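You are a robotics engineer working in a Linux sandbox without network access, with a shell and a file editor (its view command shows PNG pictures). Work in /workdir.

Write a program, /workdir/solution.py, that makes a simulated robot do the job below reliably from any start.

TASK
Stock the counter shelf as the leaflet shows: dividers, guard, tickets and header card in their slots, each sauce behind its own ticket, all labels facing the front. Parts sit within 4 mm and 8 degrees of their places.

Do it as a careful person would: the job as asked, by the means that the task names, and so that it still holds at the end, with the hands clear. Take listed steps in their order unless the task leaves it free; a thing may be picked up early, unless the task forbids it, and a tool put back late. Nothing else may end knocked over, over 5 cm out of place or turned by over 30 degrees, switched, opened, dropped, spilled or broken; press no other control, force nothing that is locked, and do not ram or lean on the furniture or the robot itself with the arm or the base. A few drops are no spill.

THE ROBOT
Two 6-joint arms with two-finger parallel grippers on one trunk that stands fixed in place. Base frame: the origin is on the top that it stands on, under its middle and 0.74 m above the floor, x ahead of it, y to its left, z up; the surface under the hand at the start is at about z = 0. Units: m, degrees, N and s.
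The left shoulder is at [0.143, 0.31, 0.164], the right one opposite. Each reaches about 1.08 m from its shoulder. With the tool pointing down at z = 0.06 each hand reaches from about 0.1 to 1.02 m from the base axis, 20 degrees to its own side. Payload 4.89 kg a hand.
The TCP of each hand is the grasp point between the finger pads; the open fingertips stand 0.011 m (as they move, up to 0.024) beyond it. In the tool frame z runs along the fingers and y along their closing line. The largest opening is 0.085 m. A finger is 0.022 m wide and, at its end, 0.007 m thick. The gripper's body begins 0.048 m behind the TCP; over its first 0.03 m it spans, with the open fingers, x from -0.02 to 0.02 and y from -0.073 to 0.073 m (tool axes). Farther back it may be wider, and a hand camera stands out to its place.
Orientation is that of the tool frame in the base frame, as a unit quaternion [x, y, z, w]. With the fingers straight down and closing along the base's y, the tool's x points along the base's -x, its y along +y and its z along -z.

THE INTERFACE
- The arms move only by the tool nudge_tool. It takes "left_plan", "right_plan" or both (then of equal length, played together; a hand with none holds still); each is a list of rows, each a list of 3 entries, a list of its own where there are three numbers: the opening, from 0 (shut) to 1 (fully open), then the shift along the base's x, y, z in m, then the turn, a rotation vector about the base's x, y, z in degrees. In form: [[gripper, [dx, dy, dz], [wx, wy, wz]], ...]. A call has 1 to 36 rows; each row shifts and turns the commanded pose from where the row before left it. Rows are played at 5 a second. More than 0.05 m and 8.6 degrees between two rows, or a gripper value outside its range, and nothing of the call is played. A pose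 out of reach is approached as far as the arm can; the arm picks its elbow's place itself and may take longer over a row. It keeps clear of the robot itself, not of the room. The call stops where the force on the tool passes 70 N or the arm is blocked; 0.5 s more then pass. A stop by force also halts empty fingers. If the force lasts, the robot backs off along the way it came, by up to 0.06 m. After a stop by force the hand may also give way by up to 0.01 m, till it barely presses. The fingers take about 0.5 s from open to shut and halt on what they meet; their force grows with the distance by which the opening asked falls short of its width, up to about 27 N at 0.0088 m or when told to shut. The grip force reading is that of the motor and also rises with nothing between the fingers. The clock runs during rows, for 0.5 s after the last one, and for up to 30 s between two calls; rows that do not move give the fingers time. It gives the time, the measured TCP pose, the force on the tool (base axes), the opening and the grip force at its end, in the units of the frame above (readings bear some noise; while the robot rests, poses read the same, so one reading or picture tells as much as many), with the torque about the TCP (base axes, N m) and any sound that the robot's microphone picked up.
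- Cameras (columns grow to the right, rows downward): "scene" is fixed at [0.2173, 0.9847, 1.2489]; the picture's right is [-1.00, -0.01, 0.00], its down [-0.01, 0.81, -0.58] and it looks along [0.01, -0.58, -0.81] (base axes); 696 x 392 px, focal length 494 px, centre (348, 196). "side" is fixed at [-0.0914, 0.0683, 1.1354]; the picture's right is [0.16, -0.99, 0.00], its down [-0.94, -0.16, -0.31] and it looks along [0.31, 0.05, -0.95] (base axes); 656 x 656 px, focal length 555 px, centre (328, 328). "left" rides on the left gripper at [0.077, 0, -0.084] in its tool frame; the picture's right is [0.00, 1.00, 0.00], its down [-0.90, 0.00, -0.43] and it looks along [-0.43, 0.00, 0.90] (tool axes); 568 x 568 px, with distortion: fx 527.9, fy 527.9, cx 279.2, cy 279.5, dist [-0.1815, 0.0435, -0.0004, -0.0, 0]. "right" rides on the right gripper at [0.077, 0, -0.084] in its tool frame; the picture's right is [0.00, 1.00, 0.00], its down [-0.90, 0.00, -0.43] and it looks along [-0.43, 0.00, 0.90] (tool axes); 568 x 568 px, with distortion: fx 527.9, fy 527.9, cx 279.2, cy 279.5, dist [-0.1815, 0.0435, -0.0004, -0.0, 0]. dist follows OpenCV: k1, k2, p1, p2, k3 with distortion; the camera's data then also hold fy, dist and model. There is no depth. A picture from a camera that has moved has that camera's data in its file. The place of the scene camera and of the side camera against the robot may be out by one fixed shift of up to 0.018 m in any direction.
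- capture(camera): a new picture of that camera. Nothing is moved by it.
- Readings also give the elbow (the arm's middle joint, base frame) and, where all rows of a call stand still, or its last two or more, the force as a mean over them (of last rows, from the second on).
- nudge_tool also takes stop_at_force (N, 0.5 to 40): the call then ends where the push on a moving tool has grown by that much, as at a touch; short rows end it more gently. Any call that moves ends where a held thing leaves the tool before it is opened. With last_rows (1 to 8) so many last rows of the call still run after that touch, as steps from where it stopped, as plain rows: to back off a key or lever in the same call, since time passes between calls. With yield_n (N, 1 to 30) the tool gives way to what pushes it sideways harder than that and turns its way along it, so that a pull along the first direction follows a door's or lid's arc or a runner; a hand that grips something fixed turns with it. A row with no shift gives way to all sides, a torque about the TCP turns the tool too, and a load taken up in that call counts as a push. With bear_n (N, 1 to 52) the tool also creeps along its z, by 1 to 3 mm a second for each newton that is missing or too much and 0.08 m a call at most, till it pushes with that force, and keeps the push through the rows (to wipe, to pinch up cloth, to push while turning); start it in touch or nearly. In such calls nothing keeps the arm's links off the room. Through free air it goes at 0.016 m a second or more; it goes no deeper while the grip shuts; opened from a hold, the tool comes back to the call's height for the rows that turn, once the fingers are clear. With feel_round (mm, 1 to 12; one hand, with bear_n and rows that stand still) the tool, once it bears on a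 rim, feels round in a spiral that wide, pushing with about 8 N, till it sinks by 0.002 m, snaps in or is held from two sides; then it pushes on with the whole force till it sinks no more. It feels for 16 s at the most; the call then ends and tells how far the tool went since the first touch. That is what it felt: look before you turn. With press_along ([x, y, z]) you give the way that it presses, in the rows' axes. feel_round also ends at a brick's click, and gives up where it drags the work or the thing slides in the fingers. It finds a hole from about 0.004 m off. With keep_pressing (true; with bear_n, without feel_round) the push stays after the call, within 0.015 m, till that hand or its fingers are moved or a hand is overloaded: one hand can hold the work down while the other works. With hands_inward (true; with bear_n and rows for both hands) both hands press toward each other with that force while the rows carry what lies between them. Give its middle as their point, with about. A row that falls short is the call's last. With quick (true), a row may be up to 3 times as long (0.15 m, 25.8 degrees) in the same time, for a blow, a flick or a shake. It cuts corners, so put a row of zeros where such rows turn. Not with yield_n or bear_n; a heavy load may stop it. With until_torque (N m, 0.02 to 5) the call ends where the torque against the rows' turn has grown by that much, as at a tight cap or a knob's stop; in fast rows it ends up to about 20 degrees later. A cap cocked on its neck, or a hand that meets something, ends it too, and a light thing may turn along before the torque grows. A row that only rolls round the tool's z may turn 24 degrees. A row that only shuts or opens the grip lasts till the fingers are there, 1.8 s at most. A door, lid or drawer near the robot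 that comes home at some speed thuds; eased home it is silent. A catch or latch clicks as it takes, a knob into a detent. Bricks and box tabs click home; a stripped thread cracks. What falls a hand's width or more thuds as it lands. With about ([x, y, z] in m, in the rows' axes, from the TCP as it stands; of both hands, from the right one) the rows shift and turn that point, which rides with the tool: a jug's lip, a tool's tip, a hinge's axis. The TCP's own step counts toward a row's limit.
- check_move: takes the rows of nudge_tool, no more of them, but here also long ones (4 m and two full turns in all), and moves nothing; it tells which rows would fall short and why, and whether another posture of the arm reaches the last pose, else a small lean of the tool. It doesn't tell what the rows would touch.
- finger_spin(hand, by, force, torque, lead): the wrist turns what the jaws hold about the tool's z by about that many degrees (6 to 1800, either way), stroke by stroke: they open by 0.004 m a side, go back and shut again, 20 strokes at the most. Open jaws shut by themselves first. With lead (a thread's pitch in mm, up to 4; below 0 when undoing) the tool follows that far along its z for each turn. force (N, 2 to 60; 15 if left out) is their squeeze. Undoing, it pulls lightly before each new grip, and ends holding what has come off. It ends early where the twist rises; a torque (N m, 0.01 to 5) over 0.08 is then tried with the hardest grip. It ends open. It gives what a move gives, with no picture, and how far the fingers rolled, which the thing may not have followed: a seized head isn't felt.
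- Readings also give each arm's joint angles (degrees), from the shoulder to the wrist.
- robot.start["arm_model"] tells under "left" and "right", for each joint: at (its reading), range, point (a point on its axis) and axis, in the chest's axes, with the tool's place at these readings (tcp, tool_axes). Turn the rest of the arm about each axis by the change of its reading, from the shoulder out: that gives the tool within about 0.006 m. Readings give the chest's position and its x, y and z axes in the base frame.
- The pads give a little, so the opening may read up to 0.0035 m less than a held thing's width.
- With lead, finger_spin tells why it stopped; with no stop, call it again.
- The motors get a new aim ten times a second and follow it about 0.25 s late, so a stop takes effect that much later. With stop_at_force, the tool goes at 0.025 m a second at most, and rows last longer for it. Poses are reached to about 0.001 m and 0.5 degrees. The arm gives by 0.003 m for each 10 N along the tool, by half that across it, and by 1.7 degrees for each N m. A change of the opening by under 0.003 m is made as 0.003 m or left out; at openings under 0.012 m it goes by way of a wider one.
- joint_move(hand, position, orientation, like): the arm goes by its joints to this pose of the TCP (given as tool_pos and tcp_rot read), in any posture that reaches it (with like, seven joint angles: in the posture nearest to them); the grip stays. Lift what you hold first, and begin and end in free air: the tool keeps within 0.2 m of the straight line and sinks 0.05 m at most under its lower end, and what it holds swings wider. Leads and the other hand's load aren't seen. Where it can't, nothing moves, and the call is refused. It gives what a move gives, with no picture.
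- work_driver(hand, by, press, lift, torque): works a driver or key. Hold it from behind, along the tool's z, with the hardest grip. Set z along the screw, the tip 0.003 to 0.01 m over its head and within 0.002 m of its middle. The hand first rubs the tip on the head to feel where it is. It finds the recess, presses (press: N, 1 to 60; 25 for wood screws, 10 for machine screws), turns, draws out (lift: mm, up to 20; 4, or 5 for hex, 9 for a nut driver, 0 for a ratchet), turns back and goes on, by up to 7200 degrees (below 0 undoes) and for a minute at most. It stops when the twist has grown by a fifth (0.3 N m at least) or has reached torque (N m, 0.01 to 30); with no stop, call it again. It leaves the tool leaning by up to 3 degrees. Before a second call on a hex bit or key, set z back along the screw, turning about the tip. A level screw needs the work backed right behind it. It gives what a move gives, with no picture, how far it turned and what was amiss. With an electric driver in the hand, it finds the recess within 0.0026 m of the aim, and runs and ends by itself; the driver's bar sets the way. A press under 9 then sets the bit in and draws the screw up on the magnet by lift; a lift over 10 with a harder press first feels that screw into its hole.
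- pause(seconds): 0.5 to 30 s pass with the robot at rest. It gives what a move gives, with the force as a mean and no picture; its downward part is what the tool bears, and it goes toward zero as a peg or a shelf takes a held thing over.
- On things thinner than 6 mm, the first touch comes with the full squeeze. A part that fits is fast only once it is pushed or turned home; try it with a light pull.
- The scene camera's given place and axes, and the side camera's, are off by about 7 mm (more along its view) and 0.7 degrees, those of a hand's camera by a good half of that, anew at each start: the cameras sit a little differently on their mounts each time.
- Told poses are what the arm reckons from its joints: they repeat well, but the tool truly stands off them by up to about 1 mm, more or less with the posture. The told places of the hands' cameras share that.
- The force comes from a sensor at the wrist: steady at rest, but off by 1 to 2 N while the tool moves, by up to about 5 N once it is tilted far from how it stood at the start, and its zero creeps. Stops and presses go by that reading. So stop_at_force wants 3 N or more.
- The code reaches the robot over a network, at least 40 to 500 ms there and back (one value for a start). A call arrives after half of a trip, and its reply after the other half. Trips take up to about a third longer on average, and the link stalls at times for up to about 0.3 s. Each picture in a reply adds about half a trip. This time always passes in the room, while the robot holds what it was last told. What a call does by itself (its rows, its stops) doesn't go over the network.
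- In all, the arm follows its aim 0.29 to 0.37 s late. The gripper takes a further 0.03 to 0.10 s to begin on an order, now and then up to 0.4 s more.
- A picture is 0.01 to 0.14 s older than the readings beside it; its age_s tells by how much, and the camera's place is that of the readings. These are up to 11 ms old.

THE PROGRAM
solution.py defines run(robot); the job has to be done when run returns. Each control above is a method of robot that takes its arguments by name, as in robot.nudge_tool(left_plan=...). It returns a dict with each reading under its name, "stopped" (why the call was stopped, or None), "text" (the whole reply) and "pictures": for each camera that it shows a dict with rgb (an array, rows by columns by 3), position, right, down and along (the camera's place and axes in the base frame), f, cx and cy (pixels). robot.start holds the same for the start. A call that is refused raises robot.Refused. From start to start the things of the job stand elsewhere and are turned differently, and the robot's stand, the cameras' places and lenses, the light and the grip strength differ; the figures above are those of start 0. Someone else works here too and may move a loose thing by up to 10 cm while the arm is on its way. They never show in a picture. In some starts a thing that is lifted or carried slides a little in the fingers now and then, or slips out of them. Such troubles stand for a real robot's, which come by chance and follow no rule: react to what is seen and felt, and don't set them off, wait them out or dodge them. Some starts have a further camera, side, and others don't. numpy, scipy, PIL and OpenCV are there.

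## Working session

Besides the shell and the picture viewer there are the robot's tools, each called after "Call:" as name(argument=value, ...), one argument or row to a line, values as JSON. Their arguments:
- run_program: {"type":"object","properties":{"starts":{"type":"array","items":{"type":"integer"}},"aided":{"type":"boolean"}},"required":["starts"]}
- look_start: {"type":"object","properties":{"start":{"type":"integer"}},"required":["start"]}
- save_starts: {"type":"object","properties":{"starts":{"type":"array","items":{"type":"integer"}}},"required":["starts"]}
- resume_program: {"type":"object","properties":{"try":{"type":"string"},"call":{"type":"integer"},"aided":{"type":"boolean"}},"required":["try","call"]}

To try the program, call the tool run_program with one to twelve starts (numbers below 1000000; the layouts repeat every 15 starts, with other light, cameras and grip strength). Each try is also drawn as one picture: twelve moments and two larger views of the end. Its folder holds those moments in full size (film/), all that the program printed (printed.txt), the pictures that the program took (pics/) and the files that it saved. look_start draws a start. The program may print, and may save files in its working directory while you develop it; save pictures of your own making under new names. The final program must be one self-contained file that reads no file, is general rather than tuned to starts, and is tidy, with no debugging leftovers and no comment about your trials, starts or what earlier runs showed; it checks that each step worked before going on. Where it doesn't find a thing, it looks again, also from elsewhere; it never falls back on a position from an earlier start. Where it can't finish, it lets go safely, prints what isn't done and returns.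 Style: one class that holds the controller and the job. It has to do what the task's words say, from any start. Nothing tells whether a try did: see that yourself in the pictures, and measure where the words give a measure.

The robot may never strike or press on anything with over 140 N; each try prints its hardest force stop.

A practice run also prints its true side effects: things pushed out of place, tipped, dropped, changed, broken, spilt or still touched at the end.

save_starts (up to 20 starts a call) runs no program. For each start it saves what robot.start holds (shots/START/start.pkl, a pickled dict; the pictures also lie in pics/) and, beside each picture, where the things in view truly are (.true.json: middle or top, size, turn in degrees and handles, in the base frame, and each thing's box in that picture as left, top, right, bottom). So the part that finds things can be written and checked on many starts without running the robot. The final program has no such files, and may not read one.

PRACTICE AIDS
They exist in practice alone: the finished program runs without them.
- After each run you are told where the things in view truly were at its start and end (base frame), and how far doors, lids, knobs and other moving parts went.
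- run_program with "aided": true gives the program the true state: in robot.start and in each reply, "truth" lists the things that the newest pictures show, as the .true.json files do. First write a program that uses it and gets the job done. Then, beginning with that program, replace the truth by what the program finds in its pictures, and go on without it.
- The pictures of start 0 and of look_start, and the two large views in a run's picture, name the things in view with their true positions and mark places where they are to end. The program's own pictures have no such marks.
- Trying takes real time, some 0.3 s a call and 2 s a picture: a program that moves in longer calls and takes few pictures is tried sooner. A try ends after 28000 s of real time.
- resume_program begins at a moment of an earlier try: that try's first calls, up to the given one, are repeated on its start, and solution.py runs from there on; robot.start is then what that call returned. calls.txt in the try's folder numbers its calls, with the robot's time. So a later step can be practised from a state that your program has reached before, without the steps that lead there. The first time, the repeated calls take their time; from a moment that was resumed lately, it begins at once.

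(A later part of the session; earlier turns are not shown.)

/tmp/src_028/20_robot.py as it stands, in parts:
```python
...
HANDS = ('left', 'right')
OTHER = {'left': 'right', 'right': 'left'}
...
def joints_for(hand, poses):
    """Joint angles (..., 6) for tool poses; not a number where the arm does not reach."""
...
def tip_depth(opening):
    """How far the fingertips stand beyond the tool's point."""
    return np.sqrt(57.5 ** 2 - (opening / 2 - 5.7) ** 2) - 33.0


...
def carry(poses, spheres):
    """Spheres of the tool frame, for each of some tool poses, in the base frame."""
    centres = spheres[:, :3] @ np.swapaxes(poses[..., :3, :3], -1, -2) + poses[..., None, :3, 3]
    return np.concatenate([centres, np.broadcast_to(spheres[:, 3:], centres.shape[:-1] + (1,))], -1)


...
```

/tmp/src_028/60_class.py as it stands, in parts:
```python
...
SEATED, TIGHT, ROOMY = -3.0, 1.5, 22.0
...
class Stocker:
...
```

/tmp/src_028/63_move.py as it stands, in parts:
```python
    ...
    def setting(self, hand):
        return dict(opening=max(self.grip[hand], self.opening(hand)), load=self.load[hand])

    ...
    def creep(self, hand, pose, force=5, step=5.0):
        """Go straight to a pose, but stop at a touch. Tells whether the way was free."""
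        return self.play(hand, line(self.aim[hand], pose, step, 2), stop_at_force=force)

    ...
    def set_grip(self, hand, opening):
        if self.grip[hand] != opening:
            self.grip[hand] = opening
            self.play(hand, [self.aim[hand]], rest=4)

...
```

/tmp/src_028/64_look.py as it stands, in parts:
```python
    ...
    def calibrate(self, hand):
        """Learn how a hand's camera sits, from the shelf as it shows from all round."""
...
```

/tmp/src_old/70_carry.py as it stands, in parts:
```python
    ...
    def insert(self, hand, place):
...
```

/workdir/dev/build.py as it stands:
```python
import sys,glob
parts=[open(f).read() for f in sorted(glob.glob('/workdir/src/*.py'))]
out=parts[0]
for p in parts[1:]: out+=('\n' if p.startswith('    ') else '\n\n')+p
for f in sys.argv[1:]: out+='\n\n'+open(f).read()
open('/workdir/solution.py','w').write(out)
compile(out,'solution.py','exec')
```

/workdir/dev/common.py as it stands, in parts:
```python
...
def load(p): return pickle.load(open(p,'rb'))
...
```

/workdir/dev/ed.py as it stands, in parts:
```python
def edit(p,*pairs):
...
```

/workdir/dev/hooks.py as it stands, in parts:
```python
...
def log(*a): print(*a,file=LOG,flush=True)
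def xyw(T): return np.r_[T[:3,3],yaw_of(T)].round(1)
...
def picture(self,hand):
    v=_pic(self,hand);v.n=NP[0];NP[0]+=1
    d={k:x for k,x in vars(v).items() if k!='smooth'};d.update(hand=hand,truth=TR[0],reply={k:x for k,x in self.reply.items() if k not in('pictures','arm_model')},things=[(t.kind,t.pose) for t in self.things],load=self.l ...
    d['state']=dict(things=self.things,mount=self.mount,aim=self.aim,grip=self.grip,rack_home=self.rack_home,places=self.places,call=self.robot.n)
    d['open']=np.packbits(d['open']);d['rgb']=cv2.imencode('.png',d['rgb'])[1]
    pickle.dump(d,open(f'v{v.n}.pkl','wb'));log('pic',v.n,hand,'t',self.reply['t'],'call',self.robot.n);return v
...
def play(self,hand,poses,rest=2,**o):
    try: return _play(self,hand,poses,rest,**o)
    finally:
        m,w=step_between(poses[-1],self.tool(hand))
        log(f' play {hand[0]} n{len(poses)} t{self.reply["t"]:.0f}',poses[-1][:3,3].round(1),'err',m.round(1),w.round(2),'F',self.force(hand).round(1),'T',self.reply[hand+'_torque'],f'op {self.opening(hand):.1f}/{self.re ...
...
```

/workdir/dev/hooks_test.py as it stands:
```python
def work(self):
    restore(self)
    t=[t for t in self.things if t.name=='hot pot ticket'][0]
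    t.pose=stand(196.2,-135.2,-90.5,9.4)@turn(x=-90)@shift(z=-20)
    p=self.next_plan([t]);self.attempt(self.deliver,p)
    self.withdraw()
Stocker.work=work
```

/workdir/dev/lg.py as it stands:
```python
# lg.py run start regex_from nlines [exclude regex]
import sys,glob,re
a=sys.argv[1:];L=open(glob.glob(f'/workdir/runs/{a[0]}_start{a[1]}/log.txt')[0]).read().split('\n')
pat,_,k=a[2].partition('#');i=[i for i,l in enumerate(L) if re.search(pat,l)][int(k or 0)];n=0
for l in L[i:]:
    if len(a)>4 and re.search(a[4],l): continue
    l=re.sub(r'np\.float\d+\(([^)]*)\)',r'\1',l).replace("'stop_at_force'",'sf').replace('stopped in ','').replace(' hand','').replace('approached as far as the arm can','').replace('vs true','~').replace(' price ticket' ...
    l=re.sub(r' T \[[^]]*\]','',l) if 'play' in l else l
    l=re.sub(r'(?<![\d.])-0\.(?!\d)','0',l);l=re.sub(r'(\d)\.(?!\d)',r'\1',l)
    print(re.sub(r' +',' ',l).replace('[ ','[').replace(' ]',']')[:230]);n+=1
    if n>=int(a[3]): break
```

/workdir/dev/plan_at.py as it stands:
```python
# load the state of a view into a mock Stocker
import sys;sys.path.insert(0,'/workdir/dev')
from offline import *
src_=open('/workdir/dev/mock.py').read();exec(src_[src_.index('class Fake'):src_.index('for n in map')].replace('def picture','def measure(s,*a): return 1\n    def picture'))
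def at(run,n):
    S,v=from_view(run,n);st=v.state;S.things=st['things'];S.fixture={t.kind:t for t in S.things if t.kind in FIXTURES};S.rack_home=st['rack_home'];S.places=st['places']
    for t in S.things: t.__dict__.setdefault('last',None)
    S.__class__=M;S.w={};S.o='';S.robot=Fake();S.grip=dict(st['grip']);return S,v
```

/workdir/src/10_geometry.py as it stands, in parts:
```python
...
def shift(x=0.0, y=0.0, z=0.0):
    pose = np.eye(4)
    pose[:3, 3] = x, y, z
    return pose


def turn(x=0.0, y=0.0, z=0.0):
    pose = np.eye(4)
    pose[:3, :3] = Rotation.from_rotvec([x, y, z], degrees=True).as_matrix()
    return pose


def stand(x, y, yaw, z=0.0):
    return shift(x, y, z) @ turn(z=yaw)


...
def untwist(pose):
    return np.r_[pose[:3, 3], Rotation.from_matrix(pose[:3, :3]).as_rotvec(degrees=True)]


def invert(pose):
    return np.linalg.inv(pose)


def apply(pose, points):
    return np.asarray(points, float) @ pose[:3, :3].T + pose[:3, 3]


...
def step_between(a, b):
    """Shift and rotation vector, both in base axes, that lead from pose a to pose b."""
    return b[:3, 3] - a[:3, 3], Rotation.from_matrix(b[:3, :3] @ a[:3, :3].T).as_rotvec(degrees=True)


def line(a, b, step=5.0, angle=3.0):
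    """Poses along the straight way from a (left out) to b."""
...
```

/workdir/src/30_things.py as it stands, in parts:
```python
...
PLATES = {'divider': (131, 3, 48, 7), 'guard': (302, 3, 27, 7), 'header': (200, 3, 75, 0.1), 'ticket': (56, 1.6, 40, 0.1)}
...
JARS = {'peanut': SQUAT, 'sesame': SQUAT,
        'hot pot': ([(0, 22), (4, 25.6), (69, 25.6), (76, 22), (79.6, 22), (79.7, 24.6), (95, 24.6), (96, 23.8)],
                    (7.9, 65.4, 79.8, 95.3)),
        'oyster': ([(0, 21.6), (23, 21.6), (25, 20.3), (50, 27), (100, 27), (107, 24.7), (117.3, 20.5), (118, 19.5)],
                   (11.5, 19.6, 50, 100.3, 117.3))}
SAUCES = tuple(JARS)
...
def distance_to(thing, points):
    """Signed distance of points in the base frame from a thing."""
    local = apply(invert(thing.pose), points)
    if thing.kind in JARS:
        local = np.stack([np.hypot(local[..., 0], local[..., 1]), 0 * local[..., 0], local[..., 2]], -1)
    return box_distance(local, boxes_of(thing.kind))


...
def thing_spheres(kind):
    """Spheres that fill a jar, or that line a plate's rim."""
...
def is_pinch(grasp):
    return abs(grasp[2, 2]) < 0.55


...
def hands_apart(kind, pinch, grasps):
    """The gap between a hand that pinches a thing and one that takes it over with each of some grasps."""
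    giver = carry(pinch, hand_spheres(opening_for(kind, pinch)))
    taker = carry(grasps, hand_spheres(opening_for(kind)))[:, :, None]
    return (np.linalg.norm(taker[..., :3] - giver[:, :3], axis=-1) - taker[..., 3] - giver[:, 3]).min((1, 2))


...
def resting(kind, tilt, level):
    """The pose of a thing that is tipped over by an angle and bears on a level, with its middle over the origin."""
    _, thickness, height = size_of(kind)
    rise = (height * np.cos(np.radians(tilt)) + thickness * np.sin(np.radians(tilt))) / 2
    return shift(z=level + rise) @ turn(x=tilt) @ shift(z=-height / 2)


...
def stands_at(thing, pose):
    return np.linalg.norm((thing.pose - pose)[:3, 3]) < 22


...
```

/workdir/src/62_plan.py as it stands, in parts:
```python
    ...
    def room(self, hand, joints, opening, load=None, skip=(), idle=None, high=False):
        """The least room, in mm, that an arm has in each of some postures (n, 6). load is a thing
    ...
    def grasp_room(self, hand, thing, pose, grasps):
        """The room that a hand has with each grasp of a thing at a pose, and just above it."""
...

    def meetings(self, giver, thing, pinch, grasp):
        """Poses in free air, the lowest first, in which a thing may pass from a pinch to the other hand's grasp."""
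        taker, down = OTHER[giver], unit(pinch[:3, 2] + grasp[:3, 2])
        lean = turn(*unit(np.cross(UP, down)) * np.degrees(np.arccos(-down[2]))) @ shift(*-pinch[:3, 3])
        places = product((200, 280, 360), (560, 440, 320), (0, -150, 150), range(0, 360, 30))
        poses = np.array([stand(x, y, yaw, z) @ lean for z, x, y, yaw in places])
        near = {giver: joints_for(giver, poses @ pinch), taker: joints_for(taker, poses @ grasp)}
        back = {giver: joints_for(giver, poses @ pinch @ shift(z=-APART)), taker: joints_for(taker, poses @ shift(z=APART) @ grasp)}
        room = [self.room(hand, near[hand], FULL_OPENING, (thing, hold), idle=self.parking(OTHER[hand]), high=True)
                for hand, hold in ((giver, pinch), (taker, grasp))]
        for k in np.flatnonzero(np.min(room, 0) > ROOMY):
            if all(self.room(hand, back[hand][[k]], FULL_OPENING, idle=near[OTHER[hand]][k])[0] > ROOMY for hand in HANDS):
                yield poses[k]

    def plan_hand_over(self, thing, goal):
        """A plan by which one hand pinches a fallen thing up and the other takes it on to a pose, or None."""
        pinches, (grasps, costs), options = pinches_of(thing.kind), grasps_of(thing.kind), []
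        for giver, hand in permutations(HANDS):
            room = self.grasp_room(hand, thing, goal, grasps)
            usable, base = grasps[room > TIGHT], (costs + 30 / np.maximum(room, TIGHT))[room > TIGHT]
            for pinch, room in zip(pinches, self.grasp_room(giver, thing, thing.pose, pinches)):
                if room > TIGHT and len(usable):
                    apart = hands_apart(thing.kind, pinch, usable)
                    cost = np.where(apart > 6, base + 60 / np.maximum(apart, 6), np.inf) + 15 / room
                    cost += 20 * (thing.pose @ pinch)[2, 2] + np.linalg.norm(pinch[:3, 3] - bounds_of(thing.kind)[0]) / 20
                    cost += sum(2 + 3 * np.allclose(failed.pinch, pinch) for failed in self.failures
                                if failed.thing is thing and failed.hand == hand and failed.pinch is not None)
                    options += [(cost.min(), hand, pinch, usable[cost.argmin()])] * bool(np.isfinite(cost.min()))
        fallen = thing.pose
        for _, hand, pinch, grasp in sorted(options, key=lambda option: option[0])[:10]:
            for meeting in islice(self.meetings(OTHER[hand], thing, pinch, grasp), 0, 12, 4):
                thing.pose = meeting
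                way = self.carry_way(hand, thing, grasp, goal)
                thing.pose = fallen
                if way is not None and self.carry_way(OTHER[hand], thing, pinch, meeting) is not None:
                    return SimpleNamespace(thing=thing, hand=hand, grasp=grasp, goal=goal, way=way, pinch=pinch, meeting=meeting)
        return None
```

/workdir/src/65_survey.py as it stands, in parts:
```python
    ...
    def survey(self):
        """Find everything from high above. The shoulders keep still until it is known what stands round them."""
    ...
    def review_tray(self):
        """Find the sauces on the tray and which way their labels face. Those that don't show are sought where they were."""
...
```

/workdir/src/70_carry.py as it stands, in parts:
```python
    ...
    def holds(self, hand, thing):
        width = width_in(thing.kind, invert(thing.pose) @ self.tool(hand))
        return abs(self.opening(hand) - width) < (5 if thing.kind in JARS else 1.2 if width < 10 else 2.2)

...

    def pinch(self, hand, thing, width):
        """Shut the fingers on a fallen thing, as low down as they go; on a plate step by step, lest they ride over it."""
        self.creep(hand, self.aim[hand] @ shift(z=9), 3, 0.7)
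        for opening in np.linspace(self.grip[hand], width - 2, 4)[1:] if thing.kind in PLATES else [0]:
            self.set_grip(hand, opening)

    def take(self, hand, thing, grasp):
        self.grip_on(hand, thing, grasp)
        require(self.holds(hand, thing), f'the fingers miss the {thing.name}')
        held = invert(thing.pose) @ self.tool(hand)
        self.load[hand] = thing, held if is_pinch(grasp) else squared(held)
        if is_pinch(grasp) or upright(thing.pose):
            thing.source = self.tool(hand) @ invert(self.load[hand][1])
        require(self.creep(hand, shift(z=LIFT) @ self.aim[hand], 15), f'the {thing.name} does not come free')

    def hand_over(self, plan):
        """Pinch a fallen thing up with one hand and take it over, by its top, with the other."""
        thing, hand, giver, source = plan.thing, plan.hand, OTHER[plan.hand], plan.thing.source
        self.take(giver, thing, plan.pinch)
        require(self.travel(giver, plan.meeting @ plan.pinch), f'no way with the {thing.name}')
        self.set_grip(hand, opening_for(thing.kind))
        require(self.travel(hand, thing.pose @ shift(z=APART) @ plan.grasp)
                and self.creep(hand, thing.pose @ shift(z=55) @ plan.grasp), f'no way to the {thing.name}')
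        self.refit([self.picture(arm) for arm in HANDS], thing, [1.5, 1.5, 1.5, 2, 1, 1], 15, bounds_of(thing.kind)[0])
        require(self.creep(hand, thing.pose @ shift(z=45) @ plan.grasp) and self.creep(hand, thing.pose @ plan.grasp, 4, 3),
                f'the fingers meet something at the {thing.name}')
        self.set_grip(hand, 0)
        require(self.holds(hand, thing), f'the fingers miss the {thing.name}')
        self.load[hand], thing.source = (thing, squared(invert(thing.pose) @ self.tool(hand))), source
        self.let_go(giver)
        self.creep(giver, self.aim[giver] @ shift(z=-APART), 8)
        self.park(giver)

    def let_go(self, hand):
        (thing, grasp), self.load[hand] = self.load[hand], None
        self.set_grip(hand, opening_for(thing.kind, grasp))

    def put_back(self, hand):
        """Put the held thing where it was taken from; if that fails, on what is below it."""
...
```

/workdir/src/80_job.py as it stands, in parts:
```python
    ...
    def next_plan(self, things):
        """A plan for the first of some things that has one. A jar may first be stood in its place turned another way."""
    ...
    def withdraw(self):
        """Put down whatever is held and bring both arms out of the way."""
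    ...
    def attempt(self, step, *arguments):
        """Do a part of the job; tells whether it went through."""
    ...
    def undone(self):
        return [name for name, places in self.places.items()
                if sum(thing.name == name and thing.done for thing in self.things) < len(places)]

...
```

```bash
cd /workdir; cut -c1-220 runs/031_start4/log.txt | grep -v '^pic\|refit' | sed 's/ T \[[^]]*\]//; s/  */ /g' | head -70; cat runs/031_start4/printed.txt | head -30; cat runs/030_start4/printed.txt | head -30
```

```text
 play r n1 t299 [ 94.6 -185.6 307.1] err [-0.1 -0.3 0.2] [ 0.08 0.14 -0.16] F [-0.2 1.1 0.5] op 64.0 
 play r n16 t304 [ 196. -135. 66.1] err [ 0.5 -1. 0.4] [ 0.12 0.11 -0.15] F [-0.8 0.8 0.5] op 64.0 
 play r n7 t307 [ 196. -135. 32.1] err [ 0.3 -0.5 0.1] [ 0.12 0.11 -0.15] F [-1. 1. 1.4] op 64.0 {'stop_at_force': 5} 
 play r n15 t310 [ 196. -135. 22.1] err [ 0.1 -0.3 3.9] [ 0. 0.11 -0.15] F [-0.9 0.2 2. ] op 64.0 {'stop_at_force': 3} stopped in row 11 (right hand): touch 
touch at 7.867231641539298
 play r n1 t311 [ 196.1 -135.3 27.9] err [ 0.2 -0.3 0.2] [ 0.11 -0. -0. ] F [-0.4 0.7 0.3] op 64.0 
 play r n1 t313 [ 196.1 -135.3 27.9] err [ 0.3 -0.1 0.6] [ 0.11 -0. -0. ] F [-0.4 0.3 3.3] op 55.3 
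GRIP 0.0 53 0 55.300000000000004 17.0 [-0.4 0.3 3.3]
 play r n7 t316 [ 196.1 -135.3 57.9] err [ 0. -0.2 0.1] [ 0.11 -0. -0. ] F [-0.4 0.4 -0.3] op 55.3 {'stop_at_force': 15} 
LIFT 55.300000000000004 16.9 [{'name': 'hot pot dip price ticket', 'centre': [0.196, -0.136, 0.038], 'size': [0.056, 0.002, 0.04], 'yaw': -91.0, 'tilt': 90, 'foot_top_z': [0.038, 0.039]}]
 play r n6 t318 [ 196.1 -135.3 29.9] err [ 0.1 -0.1 0.1] [ 0.11 -0. -0. ] F [-0.5 1.4 0.8] op 55.3 {'stop_at_force': 5} 
 play r n1 t320 [ 196.1 -135.3 29.9] err [ 0.1 -0.1 0.1] [ 0.11 -0. -0. ] F [-0.7 1.1 0.7] op 64.0 
 play r n7 t322 [ 196.1 -135.3 59.9] err [ 0. 0.2 -0.3] [ 0.11 -0. -0. ] F [-0.5 1.4 0.3] op 64.0 {'stop_at_force': 15} 
 play r n14 t327 [ 196. -136. 66.1] err [ 0.3 -0.3 0.2] [ 0.12 0.11 -0.15] F [-0.2 1.1 1. ] op 64.0 
 play r n7 t330 [ 196. -136. 32.1] err [ 0.1 -0.1 -0.5] [ 0.12 0.11 -0.15] F [-0.3 0.7 1.3] op 64.0 {'stop_at_force': 5} 
 play r n15 t332 [ 196. -136. 22.1] err [ 0.1 -0.2 3.8] [ 0. 0.11 -0.15] F [-0.8 1.4 1.3] op 64.0 {'stop_at_force': 3} stopped in row 11 (right hand): touch 
touch at 7.767231641539297
 play r n1 t334 [ 196.1 -136.2 27.3] err [-0.3 0.1 -0.2] [ 0.11 -0. -0. ] F [-0.6 1. 0.3] op 64.0 
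 play r n1 t336 [ 196.1 -136.2 27.3] err [0.2 0.7 0.8] [-0. -0.11 0. ] F [-0.8 0.7 4.7] op 55.6 
GRIP -0.5 53 0 55.599999999999994 17.7 [-0.8 0.7 4.7]
 play r n7 t338 [ 196.1 -136.2 57.3] err [-0.1 -0.2 0.6] [-0. -0.11 0. ] F [-0.2 1. -0.2] op 55.3 {'stop_at_force': 15} 
LIFT 55.300000000000004 16.8 [{'name': 'hot pot dip price ticket', 'centre': [0.196, -0.136, 0.038], 'size': [0.056, 0.002, 0.04], 'yaw': -91.0, 'tilt': 90, 'foot_top_z': [0.037, 0.039]}]
 play r n6 t341 [ 196.1 -136.2 29.3] err [ 0.1 -0.1 -0.5] [-0. -0.11 0. ] F [0.2 0.9 1.2] op 55.3 {'stop_at_force': 5} 
 play r n1 t343 [ 196.1 -136.2 29.3] err [ 0.1 -0.1 -0.5] [-0. -0.11 0. ] F [0.3 0.9 1.2] op 64.0 
 play r n7 t345 [ 196.1 -136.2 59.3] err [-0.4 0.3 -0.1] [-0. -0.11 0. ] F [-0.9 0.6 1.1] op 64.4 {'stop_at_force': 15} 
 play r n14 t349 [ 196. -136. 66.1] err [ 0.2 -0.2 -0.1] [ 0. 0. -0.15] F [-0.9 1.5 0.5] op 64.0 
 play r n7 t352 [ 196. -136. 32.1] err [ 0.5 -0.1 0.1] [ 0. 0. -0.15] F [-0.4 1.3 0.9] op 64.0 {'stop_at_force': 5} 
 play r n15 t355 [ 196. -136. 22.1] err [0.3 0.1 3.7] [ 0. 0. -0.15] F [-1. 0.7 1.5] op 64.4 {'stop_at_force': 3} stopped in row 11 (right hand): touch 
touch at 7.667231641539299
 play r n1 t356 [ 196.3 -135.9 27.7] err [-0.2 -0.2 0.3] [0. 0. 0.] F [-1. 1. 0.4] op 64.4 
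 play r n1 t358 [ 196.3 -135.9 27.7] err [1. 0.7 5.5] [ 0.22 -0.46 0.57] F [-2.1 0.7 17.1] op 0.0 
GRIP 0 0 0 0.0 34.7 [-2.1 0.7 17.1]
 play r n6 t360 [ 196.3 -135.9 57.7] err [ -0.8 0.2 -13.4] [ 0.23 -0.35 0.46] F [-0.9 1.4 -0.1] op 0.0 {'stop_at_force': 15} stopped in row 4 (right hand): the held thing left the tool 
LIFT 0.0 36.4 [{'name': 'hot pot dip price ticket', 'centre': [0.197, -0.129, 0.009], 'size': [0.056, 0.002, 0.04], 'yaw': -90.0, 'tilt': 90, 'foot_top_z': [0.008, 0.01]}]
 play r n1 t362 [ 195.5 -135.7 44.3] err [ 0. -0.1 -0.2] [-0.11 0.12 -0. ] F [-0.7 1.3 0. ] op 64.4 
 play r n7 t364 [ 195.5 -135.7 74.3] err [-0.1 -0.4 -0.3] [-0.11 0.12 -0. ] F [-0.1 0.6 0.4] op 64.4 {'stop_at_force': 15} 
 play r n18 t369 [ 197. -129. 66.1] err [ 0.4 -0.5 0.3] [ 0. -0.23 -0.23] F [-0.7 0.9 0.7] op 64.4 
 play r n7 t372 [ 197. -129. 32.1] err [-0.1 -0.8 5.8] [ 0. -0.23 -0.23] F [-0.6 -1. -0.2] op 64.4 {'stop_at_force': 5} stopped in row 8 (right hand): touch 
 play r n23 t373 [ 197. -129. 22.1] err [ 0.1 -0.8 15.7] [ 0. -0.23 -0.23] F [-0.3 -0.4 0.8] op 64.4 {'stop_at_force': 3} stopped in row 3 (right hand): touch 
touch at 19.667231641539296
 play r n1 t376 [ 197.1 -129.8 37.8] err [-0.3 0.3 -3.3] [0.11 0.11 0.11] F [0. 1.2 1.2] op 0.0 {'bear_n': 3} 
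GRIP 0 0 3 0.0 35.9 [0. 1.2 1.2]
 play r n7 t378 [ 196.8 -129.5 64.5] err [0. 0.4 0.2] [0. 0. 0.] F [-0.8 0.8 -0.3] op 0.0 {'stop_at_force': 15} 
LIFT 0.0 36.4 [{'name': 'hot pot dip price ticket', 'centre': [0.197, -0.129, 0.009], 'size': [0.056, 0.002, 0.04], 'yaw': -90.0, 'tilt': 90, 'foot_top_z': [0.008, 0.01]}]
 play r n1 t381 [ 196.8 -129.5 64.5] err [0. 0.4 0.1] [0. 0. 0.] F [-0.8 1. 0.1] op 64.0 
 play r n7 t383 [ 196.8 -129.5 94.5] err [0. 0.2 0. ] [0. 0. 0.] F [-0.8 1.4 0.3] op 64.4 {'stop_at_force': 15} 
```

```bash
cd /workdir; cat > /tmp/e.py <<'E'
import sys;sys.path.insert(0,'/workdir/dev')
from ed import edit
edit('70_carry.py',(("    def pinch(self","    def take(self"),'''    def pinch(self, hand, thing, width):
        """Shut the fingers on a fallen thing, as low down as they go; on a plate just enough, lest they ride over it."""
        if not self.creep(hand, self.aim[hand] @ shift(z=9), 3, 0.7):
            self.play(hand, [self.aim[hand] @ shift(z=tip_depth(self.grip[hand]) - tip_depth(width) + 0.7)])
        self.set_grip(hand, width - 3 if thing.kind in PLATES else 0)

'''))
E
python3 /tmp/e.py; python3 dev/build.py dev/hooks.py dev/hooks_state.py dev/hooks_test.py
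```

```text
(no output)
```

Call:
resume_program(
  try="033_start4",
  call=172,
  aided=true,
)

```text
start 4: the program ran to its end; ended at 411 s after 20 calls; force stops 0; side effects: none; picture: runs/035_start4/film.png
truly, at the start (base frame, m): shelf divider middle [0.345, -0.156, 0.032], turned -10.0 degrees; shelf divider middle [0.337, -0.203, 0.032], turned -10.0 degrees; shelf divider middle [0.328, -0.251, 0.032], turned -10.0 degrees; front guard middle [0.266, -0.34, 0.022], turned -10.0 degrees; header card middle [0.274, -0.296, 0.046], turned -10.0 degrees; peanut butter price ticket middle [0.152, -0.213, 0.028], turned -100.0 degrees; sesame paste price ticket middle [0.213, -0.224, 0.028], turned -100.0 degrees; hot pot dip price ticket middle [0.166, -0.136, 0.028], turned -100.0 degrees; oyster sauce price ticket middle [0.227, -0.147, 0.028], turned -100.0 degrees; small sesame paste jar middle [0.27, 0.505, 0.044], turned -36.0 degrees; small peanut butter jar middle [0.274, 0.427, 0.044], turned -121.0 degrees; small hot pot dip jar middle [0.279, 0.35, 0.052], turned -11.0 degrees; small peanut butter jar middle [0.347, 0.51, 0.044], turned -166.0 degrees; small sesame paste jar middle [0.352, 0.432, 0.044], turned -106.0 degrees; small hot pot dip jar middle [0.357, 0.354, 0.052], turned -71.0 degrees; small oyster sauce bottle middle [0.43, 0.437, 0.063], turned -141.0 degrees
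truly, at the end (base frame, m): shelf divider middle [0.345, -0.155, 0.032], turned -10.0 degrees; shelf divider middle [0.336, -0.203, 0.032], turned -10.0 degrees; shelf divider middle [0.327, -0.25, 0.032], turned -10.0 degrees; front guard middle [0.266, -0.34, 0.022], turned -10.0 degrees; header card middle [0.274, -0.295, 0.046], turned -10.0 degrees; peanut butter price ticket middle [0.152, -0.212, 0.028], turned -100.0 degrees; sesame paste price ticket middle [0.211, -0.223, 0.028], turned -100.0 degrees; hot pot dip price ticket middle [0.556, 0.231, 0.001], turned 48.0 degrees; oyster sauce price ticket middle [0.226, -0.147, 0.028], turned -100.0 degrees; small sesame paste jar middle [0.27, 0.505, 0.044], turned -36.0 degrees; small peanut butter jar middle [0.274, 0.427, 0.044], turned -121.0 degrees; small hot pot dip jar middle [0.279, 0.35, 0.052], turned -11.0 degrees; small peanut butter jar middle [0.347, 0.51, 0.044], turned -166.0 degrees; small sesame paste jar middle [0.352, 0.432, 0.044], turned -106.0 degrees; small hot pot dip jar middle [0.357, 0.354, 0.052], turned -71.0 degrees; small oyster sauce bottle middle [0.43, 0.437, 0.063], turned -141.0 degrees
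Trouble: the hot pot ticket has slipped out of the fingers.
```

```bash
cd /workdir; python3 dev/lg.py 035 4 '< measure' 70 'face' | cut -c1-200
```

```text
< measure [v0] hot pot ticket = 0.97 [176.2 -135.9 9 -90.4] ~ [0.2 -1.1 0] yaw 0.6 tilt 90/90.0 hot pot dip
 play r n5 t380 [189.3 -136 71.2] err [-0.4 -0.1 0.6] [0.09 0.08 -0.59] F [-0.6 1.3 0.4] op 64.0/0 {sf: 8} 
 play r n8 t383 [189.2 -136 31.2] err [0.1 -0.2 0.3] [0.09 0.08 -0.59] F [-0.5 0.5 1] op 64.0/0 {sf: 6} 
 play r n13 t386 [189.2 -136 22.2] err [-0.1 0 3.9] [0.09 0.08 -0.59] F [-0.8 1.4 1] op 64.0/0 {sf: 3} row 11 (right): touch 
 play r n1 t387 [189.1 -136 27.3] err [0.1 0.1 -0.6] [0 0 0] F [-0.9 0.7 0.7] op 64.0/0 
 play r n1 t389 [189.1 -136 27.3] err [0.4 0.2 1] [-0.12 -0.11 -0.11] F [-0.7 0.1 4.3] op 55.6/17 
 play r n4 t391 [189.1 -136 47.3] err [-0.2 -0.6 -0.5] [-0.12 -0.11 0] F [-0.3 1 0.1] op 55.6/17 {sf: 15} 
 play r n66 t401 [560 150 200] err [-121.5 -62.2 67.3] [-10.47 -50.46 65.54] F [-0.6 4 1.6] op 53.6/0 row 10 (right): the held thing left the tool 
!!_over the hot pot ticket has slipped out of the fingers
!! deliver the hot pot ticket has slipped out of the fingers
> withdraw t 401.4 call 17
 play r n8 t404 [438.5 87.8 303.3] err [-0.1 0.1 0.3] [0 0 0] F [-0.5 4.5 1.1] op 53.6/0 {sf: 12} 
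 play r n27 t411 [-99 -290 687.8] err [0 0.1 -0.1] [-0.03 0.32 -0.02] F [-0.1 0.7 0.8] op 53.6/0 
```

```bash
cd /workdir; cat > /tmp/e.py <<'E'
import sys;sys.path.insert(0,'/workdir/dev')
from ed import edit
edit('70_carry.py',("1.2 if width < 10 else 2.2)","1.2 if width < 10 else 1.7)"),
("""        self.take(giver, thing, plan.pinch)
""","""        self.take(giver, thing, plan.pinch)
        if thing.kind in PLATES and (self.load[giver][1] @ invert(plan.pinch))[:3, 3] @ plan.pinch[:3, 2] < 6:
            thing.source = self.perch(giver, thing, plan.pinch)
            self.put_back(giver)
            self.take(giver, thing, plan.pinch)
"""))
edit('62_plan.py',("    def meetings(self",'''    def perch(self, hand, plate, pinch):
        """The nearest pose in which a fallen plate lies on the ribs of a holder, so that the fingers reach well round it."""
        lying, others = resting(plate.kind, -90 * np.sign(pinch[1, 2]), 18), [t for t in self.things if t is not plate]
        poses = [self.fixture['rack'].pose @ stand(x, y, yaw + more) @ lying
                 for _, x, y, yaw, _ in HOLDERS for more in range(0, 360, 90)]
        for pose in sorted(poses, key=lambda pose: np.linalg.norm(step_between(plate.pose, pose))):
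            rim = carry(shift(z=3) @ pose, thing_spheres(plate.kind))[:, :3]
            if (min(distance_to(other, rim).min() for other in others) > 2 and not any(stands_at(t, pose) for t in others)
                    and self.grasp_room(hand, plate, pose, pinch[None] @ shift(z=9))[0] > TIGHT):
                return pose
        raise RuntimeError(f'nowhere to lay the {plate.name}')

    def meetings(self'''),
("apart = hands_apart(thing.kind, pinch, usable)","apart = hands_apart(thing.kind, pinch @ shift(z=9), usable)"))
E
python3 /tmp/e.py; cat > /tmp/t1.py <<'E'
import sys;sys.path.insert(0,'/workdir/dev')
from plan_at import *
S,v=at('033_start4',7);S.withdraw()
t=[t for t in S.things if t.name=='hot pot ticket'][0]
t.pose=stand(196.2,-135.2,-90.5,9.4)@turn(x=-90)@shift(z=-20);print(xyw(t.pose))
p=S.next_plan([t]);print(p.hand,untwist(p.pinch));q=S.perch(OTHER[p.hand],t,p.pinch);print(untwist(q),apply(q,[0,0,20]))
E
python3 /tmp/t1.py
```

```text
[ 176.2 -135.     9.4  -90.5]
left [ -0.   -22.2   13.   -69.28 -69.28 -69.28]
[ 145.67 -131.47   17.2   -64.09   76.81  -76.81] [ 165.35 -135.05   17.2 ]
```

```bash
cd /workdir; cat > /tmp/e.py <<'E'
import sys;sys.path.insert(0,'/workdir/dev')
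from ed import edit
edit('70_carry.py',("(self.load[giver][1] @ invert(plan.pinch))[:3, 3] @ plan.pinch[:3, 2] < 6","(invert(plan.pinch) @ self.load[giver][1])[2, 3] < 6"))
edit('30_things.py',("thickness * np.sin(np.radians(tilt)))","thickness * np.sin(np.radians(abs(tilt))))"))
E
python3 /tmp/e.py; python3 dev/build.py dev/hooks.py dev/hooks_state.py dev/hooks_test.py
```

```text
(no output)
```

Call:
resume_program(
  try="033_start4",
  call=172,
  aided=true,
)

```text
start 4: the program ran to its end; ended at 542 s after 76 calls; force stops 0; side effects: none; picture: runs/036_start4/film.png
truly, at the start (base frame, m): shelf divider middle [0.345, -0.156, 0.032], turned -10.0 degrees; shelf divider middle [0.337, -0.203, 0.032], turned -10.0 degrees; shelf divider middle [0.328, -0.251, 0.032], turned -10.0 degrees; front guard middle [0.266, -0.34, 0.022], turned -10.0 degrees; header card middle [0.274, -0.296, 0.046], turned -10.0 degrees; peanut butter price ticket middle [0.152, -0.213, 0.028], turned -100.0 degrees; sesame paste price ticket middle [0.213, -0.224, 0.028], turned -100.0 degrees; hot pot dip price ticket middle [0.166, -0.136, 0.028], turned -100.0 degrees; oyster sauce price ticket middle [0.227, -0.147, 0.028], turned -100.0 degrees; small sesame paste jar middle [0.27, 0.505, 0.044], turned -36.0 degrees; small peanut butter jar middle [0.274, 0.427, 0.044], turned -121.0 degrees; small hot pot dip jar middle [0.279, 0.35, 0.052], turned -11.0 degrees; small peanut butter jar middle [0.347, 0.51, 0.044], turned -166.0 degrees; small sesame paste jar middle [0.352, 0.432, 0.044], turned -106.0 degrees; small hot pot dip jar middle [0.357, 0.354, 0.052], turned -71.0 degrees; small oyster sauce bottle middle [0.43, 0.437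, 0.063], turned -141.0 degrees
truly, at the end (base frame, m): shelf divider middle [0.345, -0.155, 0.032], turned -11.0 degrees; shelf divider middle [0.336, -0.202, 0.032], turned -11.0 degrees; shelf divider middle [0.327, -0.249, 0.032], turned -11.0 degrees; front guard middle [0.265, -0.338, 0.022], turned -11.0 degrees; header card middle [0.272, -0.295, 0.046], turned -11.0 degrees; peanut butter price ticket middle [0.151, -0.21, 0.028], turned -101.0 degrees; sesame paste price ticket middle [0.211, -0.221, 0.028], turned -101.0 degrees; hot pot dip price ticket middle [0.187, 0.032, 0.028], turned -90.0 degrees; oyster sauce price ticket middle [0.226, -0.145, 0.028], turned -101.0 degrees; small sesame paste jar middle [0.27, 0.505, 0.044], turned -36.0 degrees; small peanut butter jar middle [0.274, 0.427, 0.044], turned -121.0 degrees; small hot pot dip jar middle [0.279, 0.35, 0.052], turned -11.0 degrees; small peanut butter jar middle [0.347, 0.51, 0.044], turned -166.0 degrees; small sesame paste jar middle [0.352, 0.432, 0.044], turned -106.0 degrees; small hot pot dip jar middle [0.357, 0.354, 0.052], turned -71.0 degrees; small oyster sauce bottle middle [0.43, 0.437, 0.063], turned -141.0 degrees
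```

```bash
cd /workdir; python3 dev/lg.py 036 4 '< measure' 90 'face' | cut -c1-200
```

```text
< measure [v0] hot pot ticket = 0.92 [176.1 -136.1 8.9 -90.4] ~ [0.1 -1.2 -0.1] yaw 0.6 tilt 90/89.9 hot pot dip
 play r n5 t380 [189 -136.2 71.1] err [0.3 -0.1 0.4] [0.32 0.09 -0.49] F [-0.6 1.3 0.4] op 64.0/0 {sf: 8} 
 play r n8 t383 [189.1 -136.2 31.1] err [0.1 0.1 0] [0.32 0.09 -0.49] F [-0.5 0.7 1.1] op 64.0/0 {sf: 6} 
 play r n13 t386 [189.1 -136.2 22.1] err [0.1 0.2 3.9] [0.21 0.09 -0.49] F [0.2 0.9 1.3] op 64.0/0 {sf: 3} row 11 (right): touch 
 play r n1 t387 [189.2 -136 27.2] err [-0.1 0 -0.3] [0.11 0 0] F [-0.1 0.4 0.3] op 64.0/0 
 play r n1 t389 [189.2 -136 27.2] err [0.1 0 1.1] [-0.23 0 0] F [-1.1 0.8 4.3] op 55.3/16 
 play r n5 t391 [189.2 -136 47.2] err [0.3 -0.1 0.2] [-0.11 0 0] F [-0.7 0.9 0.5] op 55.3/16 {sf: 15} 
> put_back right t 391.0 call 14
 play r n22 t397 [158.7 -133.7 68.2] err [0.2 0 -0.1] [-0.23 -0.18 0.25] F [-0.4 0.4 0.4] op 55.3/16 
 play r n4 t399 [158.7 -133.7 51.2] err [0.3 0 0.7] [-0.23 -0.18 0.25] F [-0.2 1 0.9] op 55.3/17 {sf: 4} 
 play r n1 t400 [158.4 -133.6 48.2] err [0.6 -0.6 -0.1] [-0.3 0.19 -0.08] F [-0.3 0.7 0.6] op 55.3/17 {sf: 4} 
 play r n1 t401 [158.2 -133.1 46.2] err [0.2 -0.7 0.5] [-0.08 -0.15 0.16] F [0 0.5 0.8] op 55.3/17 {sf: 4} 
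 play r n1 t402 [158.5 -133 44.2] err [0.1 -0.7 0.7] [-0.31 -0.33 0.41] F [-0.8 0.6 1.3] op 55.3/16 {sf: 4} 
 play r n1 t404 [158.6 -133 42.2] err [0.1 -0.8 0.4] [-0.38 0.04 0.08] F [-0.1 0.6 1.7] op 55.3/16 {sf: 4} 
 play r n7 t405 [158.6 -133 31.7] err [0.3 -0.8 7.6] [-0.38 0.04 0.08] F [-0.5 0.6 1.3] op 56.0/20 {sf: 3} row 4 (right): touch 
< push_home = True height 1.2
 play r n1 t407 [158.9 -133.8 39.3] err [0 0.1 -0.1] [0 0 0] F [-0.3 0.6 1.4] op 64.8/0 
 play r n25 t413 [158.9 -133.8 159.3] err [-0.7 0.9 0.1] [0 0 0] F [-0.2 0.9 0.4] op 64.8/0 {sf: 12} 
 play r n10 t416 [158.9 -133.9 106.1] err [-0.2 0.9 -0.2] [-0.02 -0.02 0.09] F [-0.5 1 1.3] op 64.8/0 
pic 1 right t 416.3 call 27
< refit [v1] hot pot ticket = 0.92 [145.8 -132 19.9 -100.9] ~ [-0.6 -0.8 -0.2] yaw 0.1 tilt 90/90.3 hot pot dip
< refit [v1] hot pot ticket = 0.90 [145.8 -132 19.9 -100.9] ~ [-0.6 -0.8 -0.2] yaw 0.1 tilt 90/90.3 hot pot dip
< measure [v1] hot pot ticket = 0.90 [145.8 -132 19.9 -100.9] ~ [-0.6 -0.8 -0.2] yaw 0.1 tilt 90/90.3 hot pot dip
 play r n5 t419 [158.9 -134.4 82] err [-0.2 0.3 0.1] [-0.02 0.02 0.22] F [-0.9 0.8 0.6] op 64.8/0 {sf: 8} 
 play r n8 t421 [158.7 -134.5 42] err [-0.1 0.3 0.1] [-0.02 0.02 0.22] F [0.1 0.6 0.8] op 64.8/0 {sf: 6} 
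 play r n13 t425 [158.6 -134.5 33] err [0.4 0.6 0.3] [-0.02 0.02 0.22] F [-0.7 0.9 0.5] op 64.8/0 {sf: 3} 
 play r n1 t427 [158.6 -134.5 33] err [0.4 0.6 0.3] [-0.02 0.02 0.22] F [-0.8 0.6 0.3] op 56.0/18 
 play r n5 t429 [158.6 -134.5 53] err [-0.2 0.2 -0.1] [-0.02 0.02 0.22] F [0.2 1.2 -0.1] op 56.0/17 {sf: 15} 
 play r n53 t442 [560 150 200] err [0.5 0.1 0.4] [0.33 0.04 0.11] F [-0.9 5.3 1.4] op 56.0/18 
 play l n1 t444 [-99 290 687.8] err [-0.7 -0.5 -1] [0.01 0.16 0.02] F [-0.1 -0.2 0] op 13.6/0 
 play l n30 t451 [561.6 285.5 318.3] err [-0.5 -0.4 -1.2] [0.09 -0.15 -0.12] F [-1.8 -1.5 -0.4] op 13.6/0 
 play l n18 t456 [561.4 225.8 257.8] err [-0.5 0.5 -1.7] [0.09 -0.15 -0.12] F [-1.3 -0.8 -0.8] op 13.6/0 {sf: 5} 
pic 2 left t 455.6 call 40
pic 3 right t 455.6 call 41
< refit [v2,v3] hot pot ticket = 0.94 [560.2 150.4 180.8 0.2] ~ [0.2 0.4 -0.9] yaw 0.2 tilt 44/44.5 hot pot dip
 play l n3 t458 [560.1 218.6 250.3] err [-0.2 0.1 -2] [-0.09 0.06 0.23] F [-1.6 -1.2 -0.3] op 13.6/0 {sf: 5} 
 play l n15 t462 [560.2 187.1 218.2] err [-0.6 0.2 -1.4] [-0.09 0.06 0.23] F [-1.5 -0.9 -0.1] op 13.6/0 {sf: 4} 
 play l n1 t464 [560.2 187.1 218.2] err [-0.6 -0.2 -1.1] [-0.19 0.02 0.12] F [-1.5 -3.6 1.7] op 1.8/37 
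 play r n1 t466 [560 150 200] err [0.3 0.9 0.6] [0.23 0.09 0.21] F [-1.1 5.4 1.7] op 64.0/0 
 play r n28 t472 [560 51 299] err [-0.1 1.3 -1.1] [0.23 0.09 0.21] F [-1.3 5 1.3] op 64.0/0 {sf: 8} 
 play r n31 t480 [-99 -290 687.8] err [0.6 1.5 -1] [-0.13 -0.34 -0.34] F [-0.7 1 0.6] op 64.0/0 
 play r n1 t481 [-99 -290 687.8] err [0.6 1.6 -1] [-0.13 -0.34 -0.34] F [-0.6 0.6 0.8] op 64.0/0 
 play r n1 t482 [-99 -290 687.8] err [0.6 1.6 -1] [-0.13 -0.34 -0.34] F [-0.4 1.2 0.6] op 64.0/0 
 play l n33 t490 [185.5 32.5 104.3] err [-0.6 0.4 -1] [-0.08 0.2 0.17] F [-0.2 0 0.7] op 1.8/38 
 play r n1 t492 [-98.4 -288.4 686.8] err [0 0 0] [0 0 0.57] F [-0.3 0.8 0.9] op 84.7/0 
 play r n36 t501 [91.6 -21.4 183.1] err [-0.2 -0.2 -0.3] [-0.05 -0.07 0.22] F [-1.2 2 0.8] op 84.7/0 
pic 4 left t 501.4 call 57
< refit [v4] shelf = 0.87 [288.2 71 0 -0.1] 
pic 5 right t 501.4 call 58
< refit [v5] shelf = 0.88 [288.3 69.8 0.4 -0.1] 
 finger -0.55
< refit [v5] hot pot ticket = 0.96 [184 31.9 52 -89.8] ~ [-0.9 -0.2 0] yaw 0.2 tilt 0/0.4 hot pot dip
< refit [v5] hot pot ticket = 0.96 [184.1 31.9 51.9 -89.8] ~ [-0.8 -0.1 -0.1] yaw 0.2 tilt 0/0.4 hot pot dip
 reads hot pot
< sight left 0.57 = True [184 31.9 52 -89.8] ~ [-0.9 -0.2 0] yaw 0.2 tilt 0/0.4 hot pot dip grasp [-1.2 0.6 51.4 0 -0.2 0]
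> seat_ticket left [185.5 32 7.9 -90] t 501.4 call 58
 play l n3 t504 [184.9 33.1 91.3] err [-0.8 0.2 -0.6] [0.16 0.3 0.21] F [0.2 0.2 0.4] op 1.8/38 {sf: 4} 
 play l n1 t505 [185.7 33 88.3] err [-1.1 -0.2 -0.9] [-0.01 0.11 -0.06] F [-0.2 0 0.4] op 1.8/38 {sf: 4} 
 play l n1 t506 [186 33.3 86.3] err [-0.8 0.3 -0.9] [-0.17 -0.08 0.16] F [-0.1 -0.3 0.2] op 1.8/38 {sf: 4} 
 play l n1 t508 [185.7 32.9 84.3] err [-0.9 -0.3 -1.2] [-0.18 0.21 -0.19] F [-0.2 0 0.2] op 1.8/38 {sf: 4} 
 play l n1 t509 [185.8 33.4 82.3] err [-0.4 -0.1 -1.1] [-0.1 0.43 0.02] F [-0.6 -0.1 0.2] op 1.8/38 {sf: 4} 
 play l n5 t511 [185.8 33.4 78.2] err [-0.4 0.1 -1.1] [-0.34 0.02 0.02] F [-0.3 -0.1 0.7] op 1.8/37 {sf: 3} 
 play l n7 t513 [189 33.4 78.2] err [-1.8 0.1 -1] [-0.26 0.27 -0.14] F [-0.9 0.3 0.7] op 1.8/38 {sf: 3} row 8 (left): touch 
 play l n8 t516 [187.2 33.5 70.2] err [-0.4 -0.3 -0.1] [0 0 0] F [-0.4 0.1 0.7] op 1.8/38 {sf: 4} 
 play l n1 t517 [186.5 33.5 70.2] err [0.4 -0.3 -0.1] [0 0 0] F [-0.4 0.1 0.6] op 1.8/38 
 play l n12 t520 [186.5 33.5 53.4] err [0.4 -0.1 6.2] [0 0 0] F [-0.1 -0.6 1.3] op 1.8/37 {sf: 8} row 11 (left): touch 
< push_home = True height 0.3
< seat_ticket = True [-0.2 0.8 0.3 -0.1 -0.1 0.1]
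 play l n1 t522 [186.9 33.4 59.6] err [-0.1 0 0] [0 0 0] F [-0.3 -0.6 0.4] op 14.0/0 
 play l n9 t525 [186.9 33.4 104.6] err [-0.3 0 0.1] [0 0 0] F [0.1 0.2 -0.5] op 14.0/0 {sf: 8} 
pic 6 right t 524.9 call 71
< refit [v6] shelf = 0.89 [288.3 69.8 0.4 -0.1] 
< refit [v6] hot pot ticket = 0.84 [185.5 32 8.7 -90] ~ [-1.5 -0.1 0.7] yaw -0.0 tilt 0/0.2 hot pot dip
< check_place hot pot ticket = True done True [0.1 0 0.8 0 0.1 0] ~ [-1.5 -0.1 0.7] yaw -0.0 tilt 0/0.2 hot pot dip
 play r n30 t533 [-99 -290 687.8] err [-0.5 0.1 -0.1] [-0.15 -0.18 -0.02] F [-0.2 0.8 0.5] op 84.7/0 
 play l n13 t536 [186.9 33.4 164.6] err [-0.6 0 -0.2] [0 0 0] F [-0.1 0 -0.2] op 14.0/0 {sf: 12} 
> withdraw t 536.3 call 74
 play l n23 t542 [-99 290 687.8] err [-0.5 0.7 -0.2] [-0.16 0.01 0.18] F [-0.3 -0.2 0] op 14.0/0 
```

```bash
cd /workdir; for d in runs/01[89]_* runs/02[0-6]_*; do [ -f $d/log.txt ] && python3 - $d <<'E'
import sys,re
L=open(sys.argv[1]+'/log.txt').read().split('\n');name='';prev=None
for l in L:
    if l.startswith('> deliver'): name=' '.join(l.split()[2:4])
    m=re.match(r' play (\w) n(\d+) t(\d+) \[([^\]]*)\] err \[([^\]]*)\]',l)
    if m:
        import numpy as np
        p=np.array(m[4].split(),float)+np.array(m[5].split(),float)
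        if 'left the tool' in l: print(sys.argv[1][5:],name,'n',m[2],re.search(r'row (\d+)',l)[1],'from',prev.round(),'moved',(p-prev).round())
        prev=p
E
done; cat runs/028_start62/calls.txt | sed -n 600,608p
```

```text
018_start11  n 25 6 from [ 395. -262.   75.] moved [-0. -0. 99.]
020_start12 header right n 55 6 from [ 330. -458.   96.] moved [ 0. -0. 94.]
020_start12 guard right n 70 8 from [ 338. -507.   67.] moved [ -0.  -0. 116.]
022_start15 divider right n 26 7 from [ 262. -152.   75.] moved [  0.  -0. 106.]
022_start15 guard left n 5 7 from [ 216. -306.   46.] moved [-0.  0. 19.]
022_start23 divider right n 31 6 from [ 373. -387.   75.] moved [ 0. -0. 81.]
022_start23 divider left n 27 6 from [ 376. -339.   74.] moved [  0.  -0. 110.]
022_start24 header right n 41 6 from [ 309. -440.   96.] moved [ 1.  0. 93.]
023_start17 guard left n 5 7 from [ 184. -318.   47.] moved [ 0.  0. 19.]
024_start30 oyster left n 35 6 from [345. 368. 132.] moved [ -0.  -0. 100.]
024_start30 peanut left n 54 6 from [348. 543. 106.] moved [-0. -0. 94.]
024_start36 sesame left n 68 6 from [310. 335. 106.] moved [ -0.   0. 104.]
024_start36 sesame right n 27 8 from [314. 348. 107.] moved [ -0.  -0. 120.]
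025_start37 header right n 56 30 from [ 334. -514.   96.] moved [ 86. 146. 164.]
025_start40 divider right n 37 6 from [ 370. -467.   75.] moved [ 0.  0. 82.]
025_start41 sesame right n 28 9 from [244. 413. 106.] moved [  7.  -6. 125.]
025_start42 divider right n 28 5 from [ 405. -364.   75.] moved [-0. -0. 72.]
026_start50 guard right n 5 7 from [ 382. -485.   46.] moved [ 0.  0. 20.]
026_start50 sesame ticket n 38 7 from [ 261. -422.   81.] moved [ -0.   0. 127.]
026_start52 guard right n 5 7 from [ 303. -548.   47.] moved [-0.  0. 20.]
026_start52 hot pot n 31 5 from [181. 136. 122.] moved [ 0.  0. 60.]
026_start53 hot pot n 27 7 from [225. 252. 122.] moved [  1.   0. 130.]
026_start54 peanut ticket n 31 5 from [ 177. -366.   83.] moved [ 0. -0. 80.]
026_start59 oyster ticket n 29 6 from [ 240. -257.   80.] moved [-0. -0. 92.]
600 1597.0 s capture
601 1599.8 s nudge_tool
602 1603.2 s nudge_tool
603 1605.5 s nudge_tool
604 1608.0 s nudge_tool
605 1608.5 s check_move
606 1613.2 s nudge_tool
607 1615.5 s nudge_tool
608 1619.0 s nudge_tool
```

```bash
cd /workdir; cat > dev/hooks_topple.py <<'E'
_take=Stocker.take;SEEN={};RNG=[None]
def take(self,hand,thing,grasp):
    _take(self,hand,thing,grasp);rng=RNG[0]
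    if is_pinch(grasp): return
    SEEN[thing.name]=SEEN.get(thing.name,0)+1
    if SEEN[thing.name]!=WHEN.get(thing.name): return
    g=self.load[hand][1]
    for _ in range(30):
        if thing.kind in JARS:
            a=rng.uniform(0,360);pose=shift(z=45)@thing.pose@turn(z=a)@turn(x=42)@turn(z=-a)
        else:
            s=rng.choice([-1,1]);pose=thing.pose@shift(rng.normal()*2,s*rng.uniform(3,8),rng.uniform(15,40))@turn(x=rng.normal()*4)
        up=shift(z=45*(thing.kind in JARS))@self.aim[hand];way=np.r_[line(self.aim[hand],up,12),line(up,pose@g,12,5)]
        if self.room(hand,joints_for(hand,way[len(way)//2:]),**self.setting(hand)).min()>4: break
    else: return
    self.play(hand,way);self.let_go(hand);self.play(hand,[self.aim[hand]],rest=3);self.picture(hand)
    log('DROP',thing.name,[(x['name'],x['centre'],x['yaw'],x['tilt']) for x in TR[0] if x['tilt']>8])
    raise RuntimeError('made-up drop of '+thing.name)
Stocker.take=take
def work(self):
    global WHEN
    self.survey()
    for hand in HANDS: self.calibrate(hand)
    RNG[0]=rng=np.random.default_rng(int(abs(self.fixture['rack'].pose[0,3])*1000))
    WHEN={k:int(rng.integers(1,3)) for k in rng.permutation(SAUCES)[:3]};log(WHEN)
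    self.review_tray()
    for k in SAUCES[::-1]:
        if not self.attempt(self.complete,(k,)): self.attempt(self.withdraw)
    self.withdraw();print(self.undone()[3:])
Stocker.work=work
E
python3 dev/build.py dev/hooks.py dev/hooks_topple.py
```

```text
(no output)
```

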